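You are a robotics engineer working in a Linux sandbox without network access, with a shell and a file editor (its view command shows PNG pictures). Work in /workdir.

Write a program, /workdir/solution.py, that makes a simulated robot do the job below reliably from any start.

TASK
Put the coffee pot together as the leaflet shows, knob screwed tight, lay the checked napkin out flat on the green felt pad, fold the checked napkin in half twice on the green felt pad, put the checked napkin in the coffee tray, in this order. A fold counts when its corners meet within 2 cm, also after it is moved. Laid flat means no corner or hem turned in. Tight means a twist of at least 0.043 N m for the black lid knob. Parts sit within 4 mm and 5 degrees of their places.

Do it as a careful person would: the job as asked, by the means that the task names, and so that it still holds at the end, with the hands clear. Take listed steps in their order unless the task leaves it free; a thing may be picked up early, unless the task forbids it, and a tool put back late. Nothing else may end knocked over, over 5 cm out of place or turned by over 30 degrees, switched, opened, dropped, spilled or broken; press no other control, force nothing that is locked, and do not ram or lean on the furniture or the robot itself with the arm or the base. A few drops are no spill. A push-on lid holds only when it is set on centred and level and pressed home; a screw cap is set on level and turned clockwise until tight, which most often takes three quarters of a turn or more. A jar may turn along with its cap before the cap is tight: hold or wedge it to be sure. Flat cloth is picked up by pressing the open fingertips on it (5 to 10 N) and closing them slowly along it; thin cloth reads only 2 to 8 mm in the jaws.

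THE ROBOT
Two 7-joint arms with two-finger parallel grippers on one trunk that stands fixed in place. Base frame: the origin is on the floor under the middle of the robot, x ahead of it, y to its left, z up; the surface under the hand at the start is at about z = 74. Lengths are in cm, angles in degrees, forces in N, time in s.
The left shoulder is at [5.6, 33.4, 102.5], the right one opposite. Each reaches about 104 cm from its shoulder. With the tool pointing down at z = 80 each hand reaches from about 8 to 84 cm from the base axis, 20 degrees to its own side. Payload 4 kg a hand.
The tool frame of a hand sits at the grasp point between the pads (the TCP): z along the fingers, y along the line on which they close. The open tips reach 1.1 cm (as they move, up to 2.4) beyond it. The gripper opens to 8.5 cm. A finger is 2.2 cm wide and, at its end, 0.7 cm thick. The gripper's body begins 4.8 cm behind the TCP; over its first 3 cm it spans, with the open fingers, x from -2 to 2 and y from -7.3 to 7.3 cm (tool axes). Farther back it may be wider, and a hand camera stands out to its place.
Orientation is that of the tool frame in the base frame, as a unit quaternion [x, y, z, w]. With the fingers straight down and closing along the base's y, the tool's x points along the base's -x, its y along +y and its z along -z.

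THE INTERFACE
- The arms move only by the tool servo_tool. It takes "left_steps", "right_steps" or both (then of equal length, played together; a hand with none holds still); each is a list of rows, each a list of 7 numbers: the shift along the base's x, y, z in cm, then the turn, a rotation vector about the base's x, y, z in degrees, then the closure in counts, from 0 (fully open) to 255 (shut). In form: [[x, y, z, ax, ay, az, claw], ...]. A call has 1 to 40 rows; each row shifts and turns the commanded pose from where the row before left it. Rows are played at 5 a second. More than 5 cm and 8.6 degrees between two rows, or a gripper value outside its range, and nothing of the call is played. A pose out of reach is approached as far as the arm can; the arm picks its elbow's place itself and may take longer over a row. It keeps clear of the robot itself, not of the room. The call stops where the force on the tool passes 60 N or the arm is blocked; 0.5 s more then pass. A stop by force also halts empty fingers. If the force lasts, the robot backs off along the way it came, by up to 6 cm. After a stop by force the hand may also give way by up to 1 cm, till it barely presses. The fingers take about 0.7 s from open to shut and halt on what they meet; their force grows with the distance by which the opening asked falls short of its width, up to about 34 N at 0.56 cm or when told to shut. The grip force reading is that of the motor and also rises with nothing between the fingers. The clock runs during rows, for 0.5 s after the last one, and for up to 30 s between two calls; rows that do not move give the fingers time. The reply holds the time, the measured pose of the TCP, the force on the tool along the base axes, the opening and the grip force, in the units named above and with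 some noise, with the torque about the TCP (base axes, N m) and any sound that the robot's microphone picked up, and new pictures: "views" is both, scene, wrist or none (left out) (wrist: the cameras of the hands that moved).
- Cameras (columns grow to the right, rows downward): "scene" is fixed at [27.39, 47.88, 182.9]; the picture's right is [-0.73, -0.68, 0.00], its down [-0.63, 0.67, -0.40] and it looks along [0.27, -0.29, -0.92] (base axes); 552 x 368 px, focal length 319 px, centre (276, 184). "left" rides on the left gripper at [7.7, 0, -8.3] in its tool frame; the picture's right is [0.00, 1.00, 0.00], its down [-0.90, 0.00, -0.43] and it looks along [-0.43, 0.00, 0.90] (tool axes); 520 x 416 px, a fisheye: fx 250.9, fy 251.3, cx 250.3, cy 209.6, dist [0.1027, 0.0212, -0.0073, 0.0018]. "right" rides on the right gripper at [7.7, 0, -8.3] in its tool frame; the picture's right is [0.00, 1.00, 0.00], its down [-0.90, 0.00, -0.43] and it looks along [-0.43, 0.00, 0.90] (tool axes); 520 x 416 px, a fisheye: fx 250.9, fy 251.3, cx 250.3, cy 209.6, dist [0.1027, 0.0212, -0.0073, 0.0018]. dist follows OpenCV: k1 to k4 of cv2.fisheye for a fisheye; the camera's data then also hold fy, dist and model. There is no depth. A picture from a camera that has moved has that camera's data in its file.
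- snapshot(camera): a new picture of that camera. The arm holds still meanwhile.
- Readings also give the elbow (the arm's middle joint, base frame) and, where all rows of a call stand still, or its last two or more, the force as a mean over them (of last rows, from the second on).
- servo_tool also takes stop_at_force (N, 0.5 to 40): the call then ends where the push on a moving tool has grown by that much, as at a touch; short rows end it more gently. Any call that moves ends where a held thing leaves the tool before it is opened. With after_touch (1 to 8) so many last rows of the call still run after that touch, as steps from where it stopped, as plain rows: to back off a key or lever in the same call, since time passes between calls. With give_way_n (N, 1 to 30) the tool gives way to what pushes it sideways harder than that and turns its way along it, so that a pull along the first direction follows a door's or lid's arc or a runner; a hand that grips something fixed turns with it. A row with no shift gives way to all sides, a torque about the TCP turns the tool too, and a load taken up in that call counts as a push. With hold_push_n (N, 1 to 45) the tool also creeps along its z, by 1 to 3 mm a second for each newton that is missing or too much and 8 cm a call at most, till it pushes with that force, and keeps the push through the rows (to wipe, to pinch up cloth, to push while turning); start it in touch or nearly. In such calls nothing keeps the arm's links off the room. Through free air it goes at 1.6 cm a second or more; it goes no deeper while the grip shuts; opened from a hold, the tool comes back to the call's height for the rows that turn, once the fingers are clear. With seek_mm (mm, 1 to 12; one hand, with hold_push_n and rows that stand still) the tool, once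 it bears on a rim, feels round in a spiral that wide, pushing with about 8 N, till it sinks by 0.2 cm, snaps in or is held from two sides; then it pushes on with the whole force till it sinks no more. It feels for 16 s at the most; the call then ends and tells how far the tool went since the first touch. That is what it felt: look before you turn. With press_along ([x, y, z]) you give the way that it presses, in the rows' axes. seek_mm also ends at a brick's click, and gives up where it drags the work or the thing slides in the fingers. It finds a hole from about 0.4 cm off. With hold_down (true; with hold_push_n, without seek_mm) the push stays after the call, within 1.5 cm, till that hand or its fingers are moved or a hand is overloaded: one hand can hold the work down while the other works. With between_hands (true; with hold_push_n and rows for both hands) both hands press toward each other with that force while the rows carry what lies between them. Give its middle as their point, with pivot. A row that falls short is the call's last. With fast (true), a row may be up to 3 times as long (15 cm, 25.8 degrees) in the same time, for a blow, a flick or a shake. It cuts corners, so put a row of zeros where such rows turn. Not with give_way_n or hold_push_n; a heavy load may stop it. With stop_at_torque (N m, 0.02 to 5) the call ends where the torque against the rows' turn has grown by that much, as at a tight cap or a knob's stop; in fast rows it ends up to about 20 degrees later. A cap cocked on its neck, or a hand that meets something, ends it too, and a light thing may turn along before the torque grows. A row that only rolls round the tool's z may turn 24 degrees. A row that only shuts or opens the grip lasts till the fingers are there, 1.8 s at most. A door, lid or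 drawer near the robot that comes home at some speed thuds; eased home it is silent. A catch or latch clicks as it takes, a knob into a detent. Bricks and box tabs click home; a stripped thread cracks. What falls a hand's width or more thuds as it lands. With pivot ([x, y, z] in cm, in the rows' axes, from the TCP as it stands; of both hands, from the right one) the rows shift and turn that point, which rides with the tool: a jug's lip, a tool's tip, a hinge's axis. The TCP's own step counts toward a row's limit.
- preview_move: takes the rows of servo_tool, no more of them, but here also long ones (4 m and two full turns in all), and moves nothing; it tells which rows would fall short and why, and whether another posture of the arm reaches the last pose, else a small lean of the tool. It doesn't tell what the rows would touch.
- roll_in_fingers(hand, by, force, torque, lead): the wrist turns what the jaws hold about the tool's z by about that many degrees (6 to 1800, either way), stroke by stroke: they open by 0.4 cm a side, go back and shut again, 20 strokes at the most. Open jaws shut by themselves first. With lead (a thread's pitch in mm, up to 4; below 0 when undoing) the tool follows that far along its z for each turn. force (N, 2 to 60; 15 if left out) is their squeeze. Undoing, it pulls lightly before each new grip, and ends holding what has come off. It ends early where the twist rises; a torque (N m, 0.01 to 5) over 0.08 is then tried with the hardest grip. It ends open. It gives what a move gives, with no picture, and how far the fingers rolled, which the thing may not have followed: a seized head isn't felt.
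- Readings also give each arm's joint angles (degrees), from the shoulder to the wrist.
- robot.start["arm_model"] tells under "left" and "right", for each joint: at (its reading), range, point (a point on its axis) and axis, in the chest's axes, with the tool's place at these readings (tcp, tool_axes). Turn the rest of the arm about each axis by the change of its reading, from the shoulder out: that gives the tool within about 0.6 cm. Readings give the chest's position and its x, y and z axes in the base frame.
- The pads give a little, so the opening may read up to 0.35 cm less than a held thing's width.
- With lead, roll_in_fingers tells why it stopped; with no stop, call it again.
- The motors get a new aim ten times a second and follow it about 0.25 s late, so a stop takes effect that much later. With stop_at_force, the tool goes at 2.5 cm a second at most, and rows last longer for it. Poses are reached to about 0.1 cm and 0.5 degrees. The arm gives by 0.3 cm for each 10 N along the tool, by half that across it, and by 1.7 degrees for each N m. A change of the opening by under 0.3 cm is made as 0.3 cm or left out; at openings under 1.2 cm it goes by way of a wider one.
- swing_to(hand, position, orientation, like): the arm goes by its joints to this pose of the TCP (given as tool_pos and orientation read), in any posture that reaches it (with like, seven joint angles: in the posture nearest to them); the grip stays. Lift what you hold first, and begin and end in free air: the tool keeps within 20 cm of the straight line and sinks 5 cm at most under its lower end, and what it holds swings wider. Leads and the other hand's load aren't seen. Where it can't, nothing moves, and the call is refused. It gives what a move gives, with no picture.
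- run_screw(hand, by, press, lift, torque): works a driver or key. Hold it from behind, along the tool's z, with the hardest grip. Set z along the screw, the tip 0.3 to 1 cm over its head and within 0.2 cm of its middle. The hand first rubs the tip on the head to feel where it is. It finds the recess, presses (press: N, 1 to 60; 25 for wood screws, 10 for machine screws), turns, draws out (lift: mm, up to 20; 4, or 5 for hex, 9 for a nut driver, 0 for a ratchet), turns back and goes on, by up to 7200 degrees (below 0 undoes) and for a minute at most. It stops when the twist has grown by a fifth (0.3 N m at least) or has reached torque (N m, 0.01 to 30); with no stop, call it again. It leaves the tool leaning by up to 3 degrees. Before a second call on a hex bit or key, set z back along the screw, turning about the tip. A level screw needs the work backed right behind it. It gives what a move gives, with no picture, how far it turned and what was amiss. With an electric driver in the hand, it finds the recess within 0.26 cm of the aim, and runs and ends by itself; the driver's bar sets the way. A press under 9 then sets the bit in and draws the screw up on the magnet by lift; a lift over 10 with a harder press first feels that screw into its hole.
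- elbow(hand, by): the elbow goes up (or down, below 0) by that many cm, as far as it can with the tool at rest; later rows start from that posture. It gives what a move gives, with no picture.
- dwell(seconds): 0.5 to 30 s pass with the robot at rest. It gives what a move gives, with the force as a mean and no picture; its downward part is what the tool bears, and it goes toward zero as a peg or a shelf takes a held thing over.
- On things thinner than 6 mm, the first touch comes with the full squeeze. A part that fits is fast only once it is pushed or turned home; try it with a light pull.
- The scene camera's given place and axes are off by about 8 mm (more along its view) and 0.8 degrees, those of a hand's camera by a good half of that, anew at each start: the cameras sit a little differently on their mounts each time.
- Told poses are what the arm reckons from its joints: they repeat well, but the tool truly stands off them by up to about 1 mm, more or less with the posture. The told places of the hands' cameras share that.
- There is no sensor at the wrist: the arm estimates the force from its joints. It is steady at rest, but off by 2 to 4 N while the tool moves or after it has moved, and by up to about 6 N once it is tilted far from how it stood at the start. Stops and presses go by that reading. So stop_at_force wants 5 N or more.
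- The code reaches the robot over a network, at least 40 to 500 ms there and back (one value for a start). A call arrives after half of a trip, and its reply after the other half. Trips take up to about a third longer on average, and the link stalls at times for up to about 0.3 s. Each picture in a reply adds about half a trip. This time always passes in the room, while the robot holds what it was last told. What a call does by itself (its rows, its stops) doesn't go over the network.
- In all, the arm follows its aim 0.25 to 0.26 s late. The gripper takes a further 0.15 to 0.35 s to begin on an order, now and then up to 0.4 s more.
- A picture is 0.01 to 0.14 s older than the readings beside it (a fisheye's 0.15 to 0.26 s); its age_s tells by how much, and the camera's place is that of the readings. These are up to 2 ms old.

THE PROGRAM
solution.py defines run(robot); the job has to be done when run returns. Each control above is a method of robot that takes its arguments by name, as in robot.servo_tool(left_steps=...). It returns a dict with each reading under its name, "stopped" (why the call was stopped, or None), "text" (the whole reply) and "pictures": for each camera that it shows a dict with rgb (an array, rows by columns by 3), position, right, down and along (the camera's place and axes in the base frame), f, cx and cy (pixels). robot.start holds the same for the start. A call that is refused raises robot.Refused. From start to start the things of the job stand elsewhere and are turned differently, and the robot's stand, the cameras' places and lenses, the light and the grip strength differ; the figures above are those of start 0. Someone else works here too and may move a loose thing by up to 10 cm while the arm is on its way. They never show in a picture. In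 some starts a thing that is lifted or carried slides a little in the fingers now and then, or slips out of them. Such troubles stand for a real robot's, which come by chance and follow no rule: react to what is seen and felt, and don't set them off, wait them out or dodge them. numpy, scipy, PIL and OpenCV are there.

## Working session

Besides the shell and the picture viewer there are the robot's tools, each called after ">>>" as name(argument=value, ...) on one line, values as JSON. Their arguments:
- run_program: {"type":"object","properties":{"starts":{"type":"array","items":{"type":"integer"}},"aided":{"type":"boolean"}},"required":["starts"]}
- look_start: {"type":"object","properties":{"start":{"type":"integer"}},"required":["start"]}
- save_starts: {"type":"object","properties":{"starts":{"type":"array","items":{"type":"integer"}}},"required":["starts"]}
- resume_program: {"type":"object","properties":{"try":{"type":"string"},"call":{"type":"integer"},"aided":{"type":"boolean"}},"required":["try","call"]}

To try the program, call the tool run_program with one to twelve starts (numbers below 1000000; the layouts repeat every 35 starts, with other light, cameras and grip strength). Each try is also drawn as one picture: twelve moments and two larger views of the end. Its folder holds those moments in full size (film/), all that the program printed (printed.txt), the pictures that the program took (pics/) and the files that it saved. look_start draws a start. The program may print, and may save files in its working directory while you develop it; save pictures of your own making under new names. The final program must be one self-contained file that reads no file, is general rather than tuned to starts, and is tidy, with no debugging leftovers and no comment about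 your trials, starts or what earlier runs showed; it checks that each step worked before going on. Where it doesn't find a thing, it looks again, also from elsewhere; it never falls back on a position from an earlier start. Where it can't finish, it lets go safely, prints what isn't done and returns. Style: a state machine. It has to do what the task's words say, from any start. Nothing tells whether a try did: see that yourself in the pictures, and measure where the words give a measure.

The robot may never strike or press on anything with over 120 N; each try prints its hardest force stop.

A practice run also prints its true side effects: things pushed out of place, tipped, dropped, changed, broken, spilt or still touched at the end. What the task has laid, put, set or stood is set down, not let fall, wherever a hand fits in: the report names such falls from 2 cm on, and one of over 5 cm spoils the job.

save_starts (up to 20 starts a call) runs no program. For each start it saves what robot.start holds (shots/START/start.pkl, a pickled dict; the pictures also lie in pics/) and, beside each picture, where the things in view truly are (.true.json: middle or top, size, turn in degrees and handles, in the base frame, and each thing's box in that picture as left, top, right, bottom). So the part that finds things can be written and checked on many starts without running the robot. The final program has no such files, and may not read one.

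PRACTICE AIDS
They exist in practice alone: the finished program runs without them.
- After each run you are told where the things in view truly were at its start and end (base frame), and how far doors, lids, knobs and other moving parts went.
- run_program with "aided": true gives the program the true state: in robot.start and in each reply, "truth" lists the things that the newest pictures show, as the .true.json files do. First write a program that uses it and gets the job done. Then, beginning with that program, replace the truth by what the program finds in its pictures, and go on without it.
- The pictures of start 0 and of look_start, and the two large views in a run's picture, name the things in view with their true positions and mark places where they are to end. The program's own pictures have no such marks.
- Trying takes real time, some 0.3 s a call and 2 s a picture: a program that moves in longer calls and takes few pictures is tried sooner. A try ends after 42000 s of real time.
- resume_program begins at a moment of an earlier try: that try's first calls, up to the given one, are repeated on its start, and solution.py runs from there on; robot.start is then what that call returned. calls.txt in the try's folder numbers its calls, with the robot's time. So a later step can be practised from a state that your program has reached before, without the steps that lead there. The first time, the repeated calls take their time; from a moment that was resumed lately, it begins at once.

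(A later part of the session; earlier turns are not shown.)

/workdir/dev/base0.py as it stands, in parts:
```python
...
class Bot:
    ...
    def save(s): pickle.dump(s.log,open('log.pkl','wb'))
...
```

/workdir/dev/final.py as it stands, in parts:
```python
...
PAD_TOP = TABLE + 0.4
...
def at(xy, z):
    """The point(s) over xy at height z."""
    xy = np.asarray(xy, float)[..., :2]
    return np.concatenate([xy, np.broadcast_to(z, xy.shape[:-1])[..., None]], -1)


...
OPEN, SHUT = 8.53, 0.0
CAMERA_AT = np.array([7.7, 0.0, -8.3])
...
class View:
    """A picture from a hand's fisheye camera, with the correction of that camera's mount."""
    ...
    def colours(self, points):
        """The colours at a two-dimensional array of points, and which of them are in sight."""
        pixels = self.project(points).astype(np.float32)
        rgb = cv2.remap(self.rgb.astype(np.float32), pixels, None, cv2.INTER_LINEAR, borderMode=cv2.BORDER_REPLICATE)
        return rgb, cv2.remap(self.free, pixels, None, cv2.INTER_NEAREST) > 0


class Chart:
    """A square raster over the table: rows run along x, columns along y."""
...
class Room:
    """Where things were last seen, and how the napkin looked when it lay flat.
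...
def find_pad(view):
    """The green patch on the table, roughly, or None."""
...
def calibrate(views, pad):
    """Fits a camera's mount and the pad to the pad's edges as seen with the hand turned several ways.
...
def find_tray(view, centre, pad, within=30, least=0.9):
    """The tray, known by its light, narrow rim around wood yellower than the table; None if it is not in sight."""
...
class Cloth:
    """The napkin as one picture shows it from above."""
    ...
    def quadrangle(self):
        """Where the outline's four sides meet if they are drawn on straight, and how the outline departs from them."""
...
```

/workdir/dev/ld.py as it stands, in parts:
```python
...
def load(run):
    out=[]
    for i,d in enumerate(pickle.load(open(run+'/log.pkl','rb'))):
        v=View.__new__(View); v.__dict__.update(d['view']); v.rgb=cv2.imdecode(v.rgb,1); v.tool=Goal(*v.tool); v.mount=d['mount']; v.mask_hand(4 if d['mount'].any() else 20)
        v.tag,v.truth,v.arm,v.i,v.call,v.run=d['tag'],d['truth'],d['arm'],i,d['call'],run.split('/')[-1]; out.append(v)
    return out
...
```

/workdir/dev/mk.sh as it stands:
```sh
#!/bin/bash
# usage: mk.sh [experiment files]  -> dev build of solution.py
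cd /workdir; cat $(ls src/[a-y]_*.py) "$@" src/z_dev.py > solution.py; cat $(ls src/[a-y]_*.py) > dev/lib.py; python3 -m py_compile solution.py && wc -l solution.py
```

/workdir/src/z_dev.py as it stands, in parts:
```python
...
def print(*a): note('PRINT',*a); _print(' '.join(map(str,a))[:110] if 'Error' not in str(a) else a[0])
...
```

View /workdir/runs/109_start317/film.png

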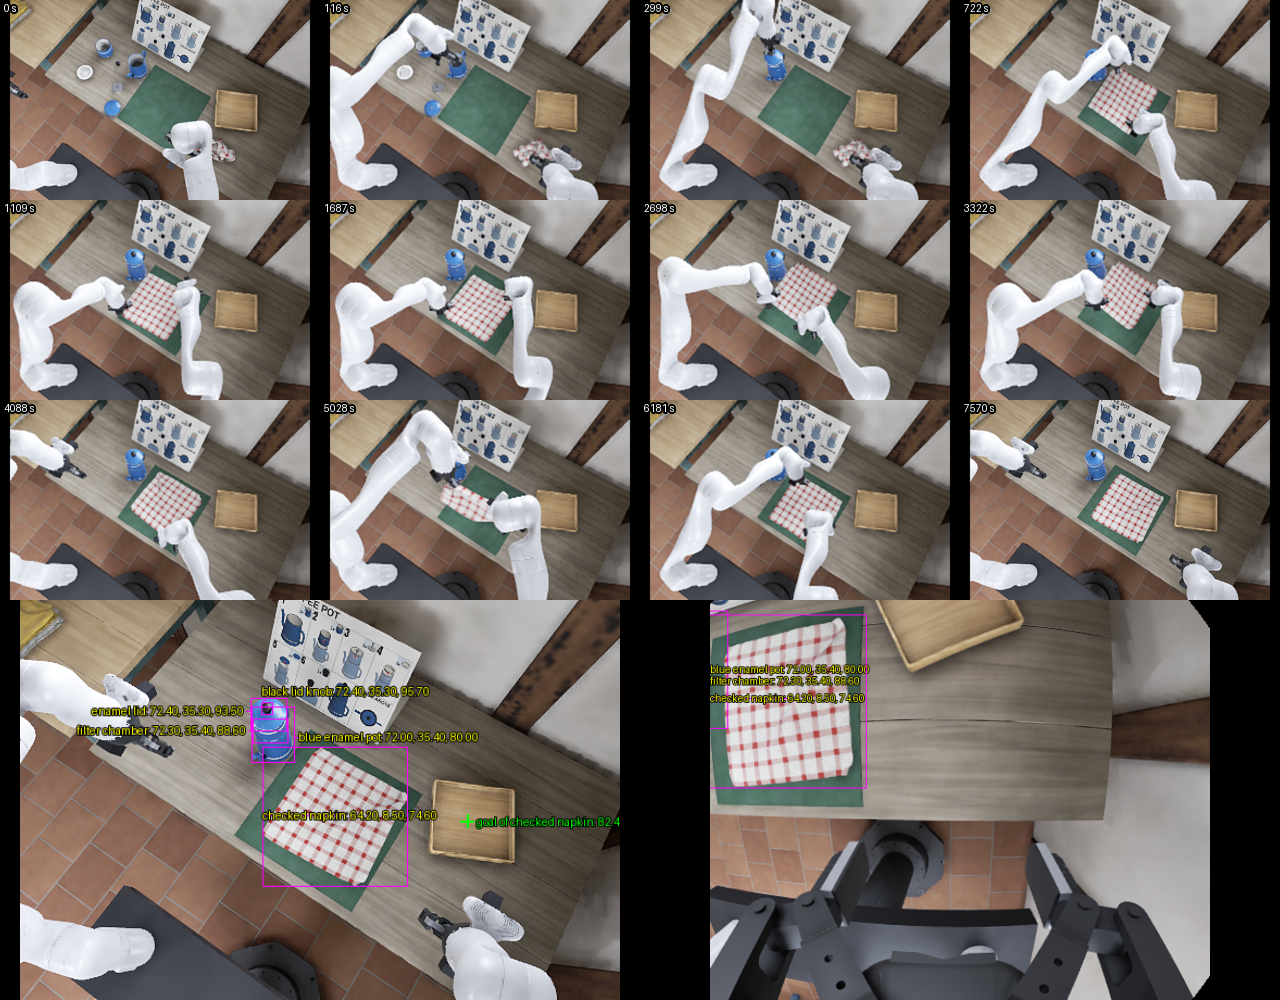

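```bash
cd /workdir && cat src/n_cloth.py; ls runs/109_start317/pics | wc -l
```

```text
# ---------------------------------------------------------------- handling the napkin

# A pinch of cloth: the middle between the fingertips, the bearing along which they close, their opening, the roll
# that sets the finger behind that bearing a little lower, and how far the wrist is to turn afterward.
Nip = namedtuple("Nip", "place across gap roll rotation", defaults=(0.0, 0.0))


def fingertips_at(point, axes, gap):
    """The goal that has the middle between the fingertips over the point, and their edges at its height."""
    return Goal(point - tip_length(gap) * axes[:, 2] + np.abs(axes[2, :2]) @ [1.1, 0.5] * UP, axes, gap)


def holds_cloth(arm):
    return arm.asked_gap == SHUT and 0.05 < arm.gap < 1.5


class ClothWork(Machine):
    """The moves that the machines which handle the napkin share."""

    def __init__(self, rig):
        super().__init__(rig)
        self.pad = rig.room.pad
        self.lookouts = itertools.cycle([self.pad.centre, self.room.tray.centre, *self.pad.place([(-5, -32), (-8, 20)])])

    def ease(self, arm, goal):
        """How well a goal suits the arm; below zero it is out of reach or too near something."""
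        camera = (goal.pos + WRIST_AND_CAMERA @ goal.axes.T)[:, 2].min() - PAD_TOP
        return min(arm.slack(goal), self.room.clearance(arm.outline(goal)) - 1.0, camera - 1.0, 2.0)

    def holding_goal(self, arm, tips, yaw, lean=(0, 0)):
        """The goal with the fingertips there that suits the arm, and leans as nearly as it can by lean."""
        changes = [np.zeros(2)] + [tilt * heading(way) for tilt in (12, 24, 36, 48) for way in range(0, 360, 45)]
        goals = [(norm(change), fingertips_at(tips, attitude(yaw, lean + change), SHUT)) for change in changes
                 if np.isclose(arm.unwound(yaw, tips, lean + change), arm.unwound(yaw, tips, lean))]
        return max(goals, key=lambda option: self.ease(arm, option[1]) - option[0] / 30)[1]

    def hover(self, goals):
        for arm in sorted(goals, key=lambda arm: norm(arm.pos[:2] - self.pad.centre)):
            self.rig.travel(arm, arm.within_reach(goals[arm]._replace(pos=goals[arm].pos + 6 * UP)))

    def check_hold(self, arms):
        if not all(map(holds_cloth, arms)):
            raise Trouble("the fingers do not hold the cloth")

    def bear(self, paths, **options):
        """Carries the cloth along {arm: goals}. Cloth that settles in the jaws stops the robot, so it sets out again."""
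        for _ in range(4):
            stopped = self.rig.move(paths, **options)
            if not stopped:
                return
            if max(norm(arm.force) for arm in paths) > 12:
                break
            paths = {arm: path[int(np.argmin([norm(goal.pos - arm.pos) for goal in path])):] for arm, path in paths.items()}
            paths = {arm: path[-min(map(len, paths.values())):] for arm, path in paths.items()}
        raise Trouble(stopped)

    def release(self, arms):
        """Opens the fingers, with the lower one staying where it is, and draws them back."""
        paths = {}
        for arm in arms:
            opened = arm.pos + 1.3 * arm.axes[2, 1] * arm.axes[:, 1]
            clear = opened - 4.5 * arm.axes[:, 2]
            paths[arm] = [arm.within_reach(Goal(pos, arm.axes, 2.8)) for pos in [opened] * 4 + [clear, clear + 3 * UP]]
        self.bear(paths, step=1.0)

    def shove(self, poses, touches, gap=SHUT, yaw=0):
        """Slides the cloth through the poses (x, y, yaw), pressing lightly at {arm: place on the cloth}."""
        frames = [Rectangle(pose[:2], pose[2], None) for ends in itertools.pairwise(poses) for pose in np.linspace(*ends, 4)]
        paths = {arm: [fingertips_at(at(frame.place(touch), PAD_TOP + 0.25), attitude(frame.yaw + yaw), gap) for frame in frames]
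                 for arm, touch in touches.items()}
        self.hover({arm: path[0] for arm, path in paths.items()})
        self.rig.move({arm: [Goal(path[0].pos + UP), path[0]] for arm, path in paths.items()})
        self.rig.move({arm: [path[0]] * 2 + path for arm, path in paths.items()}, step=1.0, hold_push_n=7)
        self.rig.move({arm: [Goal(arm.pos + 5 * UP)] for arm in paths})

    def view_napkin(self):
        self.park(self.rig.left)
        lean = np.interp(self.room.napkin[0], [64, 88], [8, 30])
        return self.rig.look(self.rig.right, viewpoint(at(self.room.napkin - [4, 0], PAD_TOP), 42, 0, (lean, 0)))

    def look_at_cloth(self):
        """Looks where the napkin is expected, and from there on until all of it is in the picture."""
        for _ in range(4):
            view = self.view_napkin()
            try:
                cloth = Cloth(view, self.room.napkin, self.room)
            except Trouble:
                self.room.napkin = next(self.lookouts)
                continue
            astray, self.room.napkin = norm(cloth.centre - self.room.napkin), cloth.centre
            if astray < (15 if cloth.whole else 4):
                return cloth
        raise Trouble("the napkin is not in sight")

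    def abandon(self):
        """Sets down whatever cloth is still held before it lets go."""
        holders = [arm for arm in self.rig.arms if holds_cloth(arm) and arm.pos[2] > PAD_TOP + 8]
        for height in range(5, 25, 3) if holders else ():
            onto_table = max(self.pad.centre[0] - 8 - min(arm.pos[0] for arm in holders), 0)
            goals = {arm: arm.goal._replace(pos=at(arm.pos[:2] + [onto_table, 0], PAD_TOP + height)) for arm in holders}
            if all(self.ease(arm, goal) > 0 for arm, goal in goals.items()):
                self.rig.move({arm: [goal] for arm, goal in goals.items()}, step=2)
                break
        super().abandon()

    def recover(self):
        self.abandon()
        for arm in self.rig.arms:
            self.park(arm)
        return self.begin


class Spreading(ClothWork):
    """Lifts the napkin by ever better points and lays it out again, until it lies flat on the pad."""

    patience = 48

    def __init__(self, rig):
        super().__init__(rig)
        self.home = self.pad.place([-1, -1.2])
        self.cloth = self.shape = self.plan = None
        self.misses = self.strokes = 0
        self.laid = False
        self.areas = []
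        self.chance = np.random.default_rng(0)

    def nip_at(self, tip):
        """A pinch of the very tip, with one finger beside the cloth; after a miss, askew or with both fingers on it."""
        inside, skew, gap, roll = ((1.6, 0, 4.6, 2.5), (1.5, 25, 5, 2), (1.5, -25, 5, 2), (4, 45, 4, 0))[self.misses % 4]
        return Nip(tip.place + inside * heading(tip.inward + skew * (roll > 0)), tip.inward + skew, gap, roll)

    def worth(self, one, other):
        """How good two tips are to lift the napkin by.

        Best are the two ends of one hem. Where a last flaw persists, those that have trailed so far take their turn.
        """
        span = other.place - one.place
        beside = np.mean((self.cloth.cells - one.place) @ heading(bearing(span) + 90) > 0)
        beside = min(beside, 1 - beside)
        if not 17 < norm(span) < 38 or beside > 0.3:
            return -np.inf
        corners = np.clip((np.array([one.likeness, other.likeness]) - 0.3) / 0.45, 0, 1)
        one_hem = corners.min() * (abs(one.stripes - other.stripes) == 1)
        persists = sum(area > 0.8 * SIDE ** 2 for area in self.areas) > 2
        return (corners.sum() + 0.5 * one_hem - 1.5 * beside + min(norm(span), 30) / 30 + 0.3 * abs(unit(span)[1])
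                - (one.place[0] + other.place[0]) / (20 if persists else 400) + 0.2 * max(self.misses - 1, 0) * self.chance.normal())

    def pinch_options(self, arm, nip):
        """(merit, goal) for each way in which the arm can make the nip."""
        ground = min(self.room.ground(nip.place + out * heading(nip.across)) for out in (-2.5, 2.5))
        for yaw, tilt in itertools.product((nip.across - 90, nip.across + 90), range(-36, 37, 12)):
            lean = tilt * heading(nip.across - 90) + nip.roll * heading(nip.across)
            goal = fingertips_at(at(nip.place, ground + 0.05), attitude(yaw, lean), nip.gap)
            ease = min(arm.slack(goal._replace(pos=goal.pos + 3 * UP)), self.ease(arm, goal))
            wound = abs(arm.unwound(yaw, nip.place) + nip.rotation + 15 * arm.side)
            if ease > 0:
                yield ease - abs(tilt) / 6 - max(wound - 100, 0) / 15, goal

    def plan_pinch(self, nips):
        """The easiest {arm: goal} for the pinches {arm: nip}; None if there is none."""
        plans = []
        for choice in itertools.product(*(self.pinch_options(arm, nip) for arm, nip in nips.items())):
            merits, goals = zip(*choice)
            plans.append((sum(merits), dict(zip(nips, goals))))
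        return next((goals for _, goals in sorted(plans, key=lambda plan: -plan[0]) if room_between(goals) > 1), None)

    def plan_lay(self, one, other):
        """The pinches of two tips, and how far each hand then turns for the napkin to trail toward the robot."""
        for left, right in sorted(((one, other), (other, one)), key=lambda pair: -pair[0].place[1]):
            swing = wrap(90 - bearing(left.place - right.place))
            turned_over = (self.cloth.centre - right.place) @ heading(-swing) > 0
            nips = {self.rig.left: self.nip_at(left), self.rig.right: self.nip_at(right)}
            rotations = {arm: swing - turned_over * np.clip(2 * wrap(nip.across + swing), -80, 80) for arm, nip in nips.items()}
            nips = {arm: nip._replace(rotation=rotations[arm]) for arm, nip in nips.items()}
            if abs(swing) < 115 and (goals := self.plan_pinch(nips)):
                note("plan", swing, turned_over)
                return goals, rotations
        return None

    def pinch(self, goals):
        """Presses the open fingertips on the cloth at {arm: goal}, shuts them slowly and lifts a little."""
        self.misses += 1
        self.hover(goals)
        self.rig.move({arm: [goal._replace(pos=goal.pos + UP), goal] for arm, goal in goals.items()})
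        for share in (0.35, 0.0):
            rows = {arm: [[0.0, 0.0, -0.001 * bool(k), 0.0, 0.0, 0.0, counts(np.interp(k, [0, 5], [arm.gap, share * goal.gap]))]
                          for k in range(8)] for arm, goal in goals.items()}
            self.rig.play(rows, hold_push_n=7)
        self.bear({arm: [Goal(goal.pos + 3 * UP)] for arm, goal in goals.items()}, step=1.5)
        note("pinched", [arm.gap for arm in goals], "variant", self.misses - 1)
        self.check_hold(goals)

    def abreast(self, yaws, width, *stations, shift=(0, 0)):
        """Paths that take the hands, turned to {arm: yaw} and so wide apart, through the stations (ahead on the pad, height)."""
        middle = self.pad.centre + [0, min(14.7 - width / 2, -0.7)] + shift
        return {arm: [self.holding_goal(arm, at(middle + [x, arm.side * width / 2], PAD_TOP + z), yaw) for x, z in stations]
                for arm, yaw in yaws.items()}

    def laying_paths(self, yaws, width):
        """Paths across the pad, shifted where the hands need more room to pass the pot, the tray or each other."""
        options = []
        for shift in sorted(itertools.product((0, -4, -8, -12), (0, -2, -5, 3)), key=norm):
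            paths = self.abreast(yaws, width, (-8, 7), (3, 4), (8, 2.5), (13.5, 1), shift=shift)
            rooms = [room_between(dict(zip(paths, goals))) for goals in zip(*paths.values())]
            rooms += [self.ease(arm, goal._replace(gap=2.8)) for arm, path in paths.items() for goal in path]
            options.append((min(rooms) - norm(shift) / 20, paths))
            note("LANE", shift, np.array([min(rooms)]), np.array(list(yaws.values())))
            if min(rooms) > 0:
                return paths
        return max(options, key=lambda option: option[0])[1]

    # The states.

    def begin(self):
        self.laid = False
        return self.assess

    def assess(self):
        self.cloth = cloth = self.look_at_cloth()
        self.shape = shape = cloth.quadrangle()
        note("CLOTH area", cloth.area, "open", TRUTH.get("checked napkin", {}).get("lies_open"), shape.hems, shape.missing, shape.waviness, TRUTH.get("checked napkin", {}).get("own_corners"))
        if self.laid and np.abs(shape.hems - SIDE).max() < 1.5 and shape.waviness < 1.6 and shape.missing.max() < 3.5:
            astray = norm(shape.centre - self.home) > 1 or abs(shape.yaw) > 2
            if abs(shape.yaw) > 5 or (astray and self.pad.beyond(shape.corners).max() > -1.3):
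                return self.square_up
            if shape.missing.max() < (0.8 + 0.1 * min(self.visits["smooth"], 5) if self.strokes else CURLED) and shape.waviness < 1.0:
                return None
            if shape.missing.max() >= CURLED and self.strokes < 2:
                return self.smooth
        self.strokes = 0
        self.areas.append(cloth.area)
        stuck = len(self.areas) > 3 and max(self.areas[-3:]) < min(self.areas[-4] + 40, 0.7 * SIDE ** 2)
        if cloth.area > 0.31 * SIDE ** 2 and not stuck:
            pairs = [(self.worth(*pair), pair) for pair in itertools.combinations(cloth.tips(), 2)]
            for worth, pair in sorted(pairs, key=lambda option: -option[0]):
                self.plan = np.isfinite(worth) and self.plan_lay(*pair)
                if self.plan:
                    note("PAIR", min(t.likeness for t in pair) > .55, *pair)
                    return self.lay_by_two
        self.areas.clear()
        return self.lay_by_one

    def lay_by_one(self):
        """Hangs the napkin from one tip, which undoes its tangles, and draws it out along the pad."""
        arm, middle = self.rig.right, self.cloth.centre
        tips = sorted(self.cloth.tips(), key=lambda tip: -max(tip.likeness, 0.5) + (self.misses > 1) * self.chance.normal())
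        nips = [self.nip_at(tip)._replace(rotation=wrap(-90 - tip.inward, 180)) for tip in tips]
        inner = sorted(self.cloth.cells[::len(self.cloth.cells) // 40 + 1], key=lambda place: norm(place - middle))
        for nip in nips + [Nip(place, bearing(arm.outward(place)) + 90, 5) for place in inner]:
            if goals := self.plan_pinch({arm: nip}):
                break
        else:
            raise Trouble("no part of the napkin is within reach")
        note("ONE", Tip(nip.place - 1.6 * heading(nip.across), float(nip.across), 0.0, 0))
        self.pinch(goals)
        yaw = yaw_and_lean(arm.axes)[0] + nip.rotation
        end = at(self.pad.centre + [-3, 14], PAD_TOP + 1)
        way = [at(nip.place, PAD_TOP + 36), end + [0, -45, 46], end + [0, -22, 23], end]
        self.bear({arm: [self.holding_goal(arm, point, yaw) for point in way[:2]]}, rest=3)
        self.check_hold([arm])
        self.bear({arm: [self.holding_goal(arm, point, yaw) for point in way[2:]]}, step=3.5)
        self.release([arm])
        self.misses = 0
        self.room.napkin = end[:2] + [0, -18]
        return self.assess

    def lay_by_two(self):
        """Hangs the napkin from two tips, pulls it taut, and draws it onto the pad over the table's edge."""
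        rig, (goals, rotations) = self.rig, self.plan
        self.pinch(goals)
        self.room.napkin = self.pad.centre
        yaws = {arm: arm.unwound(yaw_and_lean(arm.axes)[0], arm.pos) for arm in goals}
        between = (rig.left.pos + rig.right.pos) / 2
        width = max(norm(rig.left.fingertips - rig.right.fingertips) - 2, 17)
        self.bear({arm: [arm.within_reach(Goal(at(0.95 * arm.pos + 0.05 * between, PAD_TOP + 14), arm.axes))] for arm in goals})
        self.check_hold(goals)
        yaws = {arm: np.clip(yaw + rotations[arm] + 15 * arm.side, -135, 135) - 15 * arm.side for arm, yaw in yaws.items()}
        self.bear(self.abreast(yaws, width, (-8, 37)), rest=2)
        self.check_hold(goals)
        rig.move({rig.right: [Goal(rig.right.pos + [0, width - 42, 0])]}, step=0.4, stop_at_force=7)
        width = min(norm(rig.left.fingertips - rig.right.fingertips) - 0.6, 35)
        note("STRETCH", width + 0.6, rig.left.force, rig.right.force)
        self.check_hold(goals)
        self.bear(self.abreast(yaws, width, (TABLE_EDGE - 4, 36), (TABLE_EDGE - 4, 19)), step=3, rest=3)
        self.bear(self.laying_paths(yaws, width), step=2.5)
        self.release(goals)
        self.misses, self.laid = 0, True
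        return self.assess

    def square_up(self):
        """Presses lightly with both hands, and so slides the napkin straight and to the middle of the pad."""
        self.shove([[*self.shape.centre, self.shape.yaw], [*self.home, self.pad.yaw]],
                   {arm: [0, 10 * arm.side] for arm in self.rig.arms})
        self.room.napkin = self.pad.centre
        return self.assess

    def smooth(self):
        """Strokes the curled corners out toward their tips, while the other hand holds the napkin down."""
        for arm, ends in ((self.rig.left, (2, 3)), (self.rig.right, (0, 1))):
            holder = self.rig.other(arm)
            for corner in (self.shape.corners[k] for k in ends if self.shape.missing[k] >= CURLED):
                inward = unit(self.shape.centre - corner)
                goal = self.holding_goal(arm, at(corner, PAD_TOP), wrap(bearing(inward) + 90, 180))
                press = self.holding_goal(holder, at(self.shape.centre + 14 * inward, PAD_TOP - 0.2), 0, (0, -12 * holder.side))
                stations = (7, 1.5), (7, 0.35), (3, 0.35), (0, 0.25), (-1.5, 0.25), (-1.5, 3)
                paths = {arm: [goal._replace(pos=goal.pos + at(inside * inward, height)) for inside, height in stations],
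                         holder: [press._replace(pos=press.pos + height * UP) for _, height in stations]}
                self.hover({hand: path[1] for hand, path in paths.items()})
                self.rig.move(paths, step=1.2)
        self.strokes += 1
        return self.assess
534
```

```bash
cd /workdir/dev && ./mk.sh >/dev/null; cp final.py ../solution.py; cat > lp.py <<'EOF'
"""views from an unaided run's pics"""
import json,os,sys,glob
from lib import *
from types import SimpleNamespace as NS
from PIL import Image
CAM=np.c_[[0,1,0],[-0.9026,0,-0.4305],[-0.4305,0,0.9026]]
def pics(run):
    d=glob.glob('/workdir/runs/%s*'%run)[0]+'/pics/'
    out=[]
    for f in sorted([f for f in os.listdir(d) if f.endswith('png') and 'scene' not in f],key=lambda f:int(f.split('_')[0])):
        p=json.load(open(d+f[:-3]+'json')); p['file']=d+f; p['n']=int(f.split('_')[0]); p['hand']=f[:-4].split('_')[1]; out.append(p)
    return out
def view(p,mount):
    p=dict(p,rgb=np.array(Image.open(p['file']).convert('RGB')))
    ax=np.c_[p['right'],p['down'],p['along']]@CAM.T
    return View(p,NS(pos=np.array(p['position'])-ax@CAMERA_AT,axes=ax,gap=OPEN,mount=mount))
def setup(run):
    P=[p for p in pics(run) if p['n']>0]; R=[p for p in P if p['hand']=='right']
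    vs=[view(p,np.zeros(6)) for p in R[1:6]]
    mount,pad,mis=calibrate(vs,find_pad(vs[-1]))
    room=Room(); room.pad=pad; room.tray=find_tray(view(R[6],mount),pad.centre+[22,-32],pad)
    return P,R,mount,room
def over(p):
    return p['along'][2]<-0.93 and abs(p['right'][1])>0.99 and p['position'][2]>112
EOF
cat > t_sp.py <<'EOF'
from lp import *
import pickle
np.set_printoptions(formatter={'float':lambda x:'%4.1f'%x},linewidth=200)
run=sys.argv[1]
P,R,mount,room=setup(run)
out=[]
for p in R[7:]:
    if not over(p): continue
    v=view(p,mount)
    try: c=Cloth(v,room.pad.centre,room)
    except Trouble: continue
    s=c.quadrangle()
    ch=Chart(room.pad.centre,24,0.2); im=v.colours(at(ch.xy,PAD_TOP))[0][::-1,::-1].astype(np.uint8)
    out.append((p['n'],c.area,s,im))
    print(p['n'],'%4d'%c.area,s.hems,s.missing,'%.1f'%s.waviness,'yaw %.0f'%s.yaw)
pickle.dump(out,open('/tmp/sp.pkl','wb'))
EOF
time python3 t_sp.py 109_start317 > /tmp/sp.txt; wc -l /tmp/sp.txt; sed -n 1,75p /tmp/sp.txt
```

```text
0 /tmp/sp.txtTraceback (most recent call last):
  File "/workdir/dev/t_sp.py", line 5, in <module>
    P,R,mount,room=setup(run)
                   ~~~~~^^^^^
  File "/workdir/dev/lp.py", line 21, in setup
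    room=Room(); room.pad=pad; room.tray=find_tray(view(R[6],mount),pad.centre+[22,-32],pad)
                                         ~~~~~~~~~^^^^^^^^^^^^^^^^^^^^^^^^^^^^^^^^^^^^^^^^^^
  File "/workdir/dev/lib.py", line 573, in find_tray
    note("tray", best, best_value)
    ^^^^
NameError: name 'note' is not defined. Did you mean: 'None'?

real	0m1.880s
user	0m1.761s
sys	0m0.106s
```

```bash
cd /workdir/dev && sed -i 's/^from lib import \*/from final import */' lp.py && time python3 t_sp.py 109_start317 > /tmp/sp.txt; wc -l /tmp/sp.txt; sed -n 1,75p /tmp/sp.txt
```

```text
200 /tmp/sp.txt
249   78 [11.4  3.4 16.4  6.8] [ 0.4  0.8  0.3  1.2] 0.7 yaw -20
260  336 [15.7 33.5 16.3 34.2] [ 8.2  2.3  2.2 11.2] 7.9 yaw 18
277  868 [28.2 29.6 31.5 30.7] [ 0.5  3.4  0.9  0.5] 5.0 yaw 1
295  916 [29.7 25.2 31.3 31.5] [ 0.2  0.3  0.7  1.7] 0.9 yaw 4
313  976 [31.0 31.2 30.9 30.2] [ 1.1  1.6  0.7  1.3] 0.6 yaw 6
329  989 [32.1 30.6 30.1 31.3] [ 1.2  0.5  1.4  0.5] 0.7 yaw 1
339  940 [31.4 29.8 29.8 31.2] [ 1.2  0.4  1.4  0.4] 0.6 yaw 1
355  993 [31.0 31.2 30.7 30.8] [ 0.3  0.2  0.8  0.9] 0.3 yaw -1
365  921 [30.4 30.4 30.0 30.0] [ 0.2  0.8  0.5  1.4] 0.6 yaw -0
367  921 [30.4 30.5 30.1 30.0] [ 0.2  0.9  0.5  1.4] 0.6 yaw 0
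376  937 [31.2 31.0 29.4 30.5] [ 0.3  0.7  0.8  1.1] 0.7 yaw 1
392  985 [31.0 30.2 30.5 31.3] [ 0.4  1.0  1.5  0.8] 0.8 yaw -2
405  937 [30.8 29.9 29.8 30.8] [ 0.8  0.7  1.1  0.4] 0.5 yaw -2
413  939 [30.8 30.0 29.9 31.1] [ 0.8  0.7  1.2  0.6] 0.4 yaw -1
430  911 [30.8 31.1 26.8 30.9] [ 0.9  0.7  1.8  0.5] 2.0 yaw 1
446  977 [31.0 31.0 30.6 30.7] [ 0.3  2.0  1.0  1.0] 0.5 yaw -1
459  949 [30.9 29.6 30.5 30.3] [ 0.4  0.8  0.2  1.0] 0.8 yaw 2
477  944 [31.1 29.1 30.7 30.5] [ 0.5  0.8  0.3  1.7] 0.7 yaw 0
497  777 [20.6 31.1 26.5 26.2] [ 1.0  1.0  0.6  0.8] 3.9 yaw 10
512  828 [28.4 31.5 22.4 30.6] [ 0.7  0.4  0.9  0.4] 1.1 yaw -2
528  992 [31.2 31.1 30.5 30.8] [ 0.6  1.9  0.3  1.6] 0.7 yaw -1
542  973 [30.8 31.4 30.4 30.4] [ 0.3  1.1  0.4  1.7] 0.4 yaw -1
550  975 [31.4 31.2 30.2 30.8] [ 0.6  1.2  0.4  1.6] 0.5 yaw 0
559  912 [30.5 30.4 29.9 29.9] [ 0.5  0.6  0.3  1.7] 0.7 yaw 2
568  896 [28.7 30.4 30.4 32.8] [ 2.4  0.9  0.3  2.2] 3.1 yaw 4
583  984 [30.7 31.0 30.4 30.8] [ 0.3  0.4  2.2  0.5] 0.8 yaw -3
592  982 [30.9 30.9 30.3 30.9] [ 0.6  0.4  2.4  0.6] 0.7 yaw -0
601  927 [30.7 30.4 30.4 30.8] [ 1.0  0.2  1.6  0.6] 0.7 yaw 0
611  911 [30.5 30.4 30.2 30.9] [ 1.2  0.4  1.6  0.5] 1.2 yaw 1
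623  911 [30.5 30.4 30.3 30.8] [ 1.2  0.6  1.7  0.5] 1.1 yaw 1
638  989 [31.1 31.2 30.5 31.0] [ 0.4  1.9  0.3  1.2] 0.4 yaw -3
648  928 [30.5 31.0 29.9 30.2] [ 0.4  1.6  0.3  1.4] 0.8 yaw -2
656  936 [30.9 30.9 29.4 30.8] [ 0.4  1.4  0.3  1.8] 0.7 yaw 1
671  975 [30.9 29.6 30.7 31.3] [ 1.0  1.1  1.6  0.7] 1.3 yaw -6
689  978 [31.2 29.4 30.9 31.7] [ 1.7  1.2  1.6  0.7] 1.2 yaw -5
704  979 [30.6 30.8 31.0 30.8] [ 0.5  1.5  0.7  1.7] 0.5 yaw -2
717  938 [31.0 30.8 30.2 29.8] [ 0.5  1.3  0.3  1.5] 0.8 yaw -0
727  914 [29.9 30.1 30.3 29.8] [ 0.7  1.2  0.7  1.3] 0.8 yaw -0
735  931 [30.8 30.4 30.0 29.8] [ 0.5  1.2  0.4  1.1] 0.8 yaw 0
737  932 [30.9 30.5 30.0 29.8] [ 0.5  1.2  0.4  1.2] 0.7 yaw 0
746  900 [29.6 30.1 28.4 30.6] [ 0.5  0.9  0.4  1.3] 0.4 yaw -1
754  898 [29.5 30.3 28.4 30.5] [ 0.5  1.0  0.5  1.4] 0.4 yaw -1
771  483 [15.5 30.4 13.1 31.4] [ 0.0  0.6  0.3  0.5] 1.0 yaw 1
773  484 [15.4 30.4 13.1 31.4] [ 0.0  0.5  0.3  0.4] 1.0 yaw 1
789  524 [15.9 31.5 14.1 30.3] [ 0.3  0.1  0.8  0.6] 1.9 yaw -1
804  992 [31.5 30.7 30.9 30.7] [ 0.5  1.8  0.2  1.2] 0.5 yaw -1
814  954 [30.6 30.3 31.0 30.2] [ 0.4  1.3  0.2  1.8] 0.5 yaw -0
824  911 [30.3 28.6 30.7 30.2] [ 0.4  1.3  0.2  2.0] 1.3 yaw 2
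839  976 [30.8 30.0 29.9 31.5] [ 1.0  0.7  1.5  0.3] 0.9 yaw 1
852  924 [30.8 30.1 29.9 31.2] [ 1.1  0.7  1.5  0.3] 0.9 yaw -1
860  929 [31.1 29.8 29.9 31.4] [ 1.3  0.6  1.2  0.4] 0.7 yaw -0
872  917 [30.6 30.2 30.3 30.7] [ 1.3  0.6  1.2  0.4] 0.9 yaw -1
880  922 [31.2 29.8 29.7 31.3] [ 1.3  0.7  1.2  0.4] 0.7 yaw -1
896  993 [31.3 31.6 30.9 30.6] [ 0.6  1.8  1.1  1.1] 0.3 yaw 2
908  952 [31.1 31.0 30.5 29.9] [ 0.4  1.4  0.5  1.2] 0.6 yaw 4
916  953 [31.3 31.0 29.9 30.2] [ 0.4  1.4  0.6  1.4] 0.5 yaw 1
930  939 [30.4 30.3 30.6 29.8] [ 0.5  0.6  0.4  1.6] 0.7 yaw 2
945  990 [30.7 30.9 30.9 31.4] [ 0.4  1.1  2.3  0.6] 0.7 yaw -2
954  939 [30.6 30.4 29.9 31.2] [ 0.8  1.0  1.9  0.5] 1.0 yaw -1
965  939 [30.6 30.3 29.7 31.3] [ 0.9  1.0  1.7  0.6] 0.9 yaw -1
981  967 [31.0 30.1 29.6 30.8] [ 0.5  1.7  0.2  1.2] 0.7 yaw -4
996  987 [31.2 30.8 30.6 31.4] [ 1.2  0.8  2.5  0.8] 0.6 yaw -1
1012  951 [30.8 30.5 29.3 31.2] [ 1.4  0.4  1.5  0.9] 1.0 yaw -0
1028  997 [31.3 31.3 30.6 30.8] [ 0.3  2.1  0.4  1.3] 0.3 yaw -2
1037  941 [30.6 30.5 30.5 29.9] [ 0.2  0.8  0.5  1.5] 0.5 yaw -0
1045  934 [30.7 30.3 30.2 30.1] [ 0.3  1.1  0.5  1.9] 0.6 yaw 1
1055  913 [30.3 30.5 30.1 29.8] [ 0.1  1.2  0.5  1.7] 0.8 yaw 1
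1057  912 [30.2 30.5 30.0 29.8] [ 0.1  1.2  0.6  1.8] 0.8 yaw 1
1066  921 [31.1 30.0 29.4 30.2] [ 0.3  1.0  0.3  1.6] 0.7 yaw 2
1081  971 [30.0 30.5 30.3 31.2] [ 0.6  0.9  1.6  0.7] 0.7 yaw 2
1089  975 [30.2 30.3 30.3 31.4] [ 0.7  0.7  1.6  0.7] 0.7 yaw 0
1104  927 [30.4 29.0 24.7 31.4] [ 0.8  0.8  0.2  0.7] 3.5 yaw 2
1122  950 [30.5 30.0 27.2 31.5] [ 1.8  0.5  0.7  0.9] 1.8 yaw 2
1138  990 [30.9 31.0 30.9 30.8] [ 0.3  1.8  1.0  1.4] 0.5 yaw -2
1146  961 [29.1 31.0 30.6 31.0] [ 0.3  1.8  1.1  1.6] 0.7 yaw 1
real	0m49.890s
user	0m49.982s
sys	0m1.474s
```

```bash
cd /workdir/dev && cat > t_sp2.py <<'EOF'
from lp import *
import pickle
out=pickle.load(open('/tmp/sp.pkl','rb'))
a,b=int(sys.argv[1]),int(sys.argv[2])
ims=[]
for n,area,s,im in out[a:b]:
    im=cv2.resize(np.ascontiguousarray(im[15:-15,15:-15]),(380,380),interpolation=cv2.INTER_CUBIC)
    cv2.putText(im,'%d %d %s'%(n,area,np.round(s.missing,1)),(4,14),0,0.5,(255,255,0),1)
    ims.append(im)
while len(ims)%4: ims.append(ims[0]*0)
Image.fromarray(np.vstack([np.hstack(ims[i:i+4]) for i in range(0,len(ims),4)])).save('/tmp/o1.png')
EOF
python3 t_sp2.py 4 20
```

```text
(no output)
```

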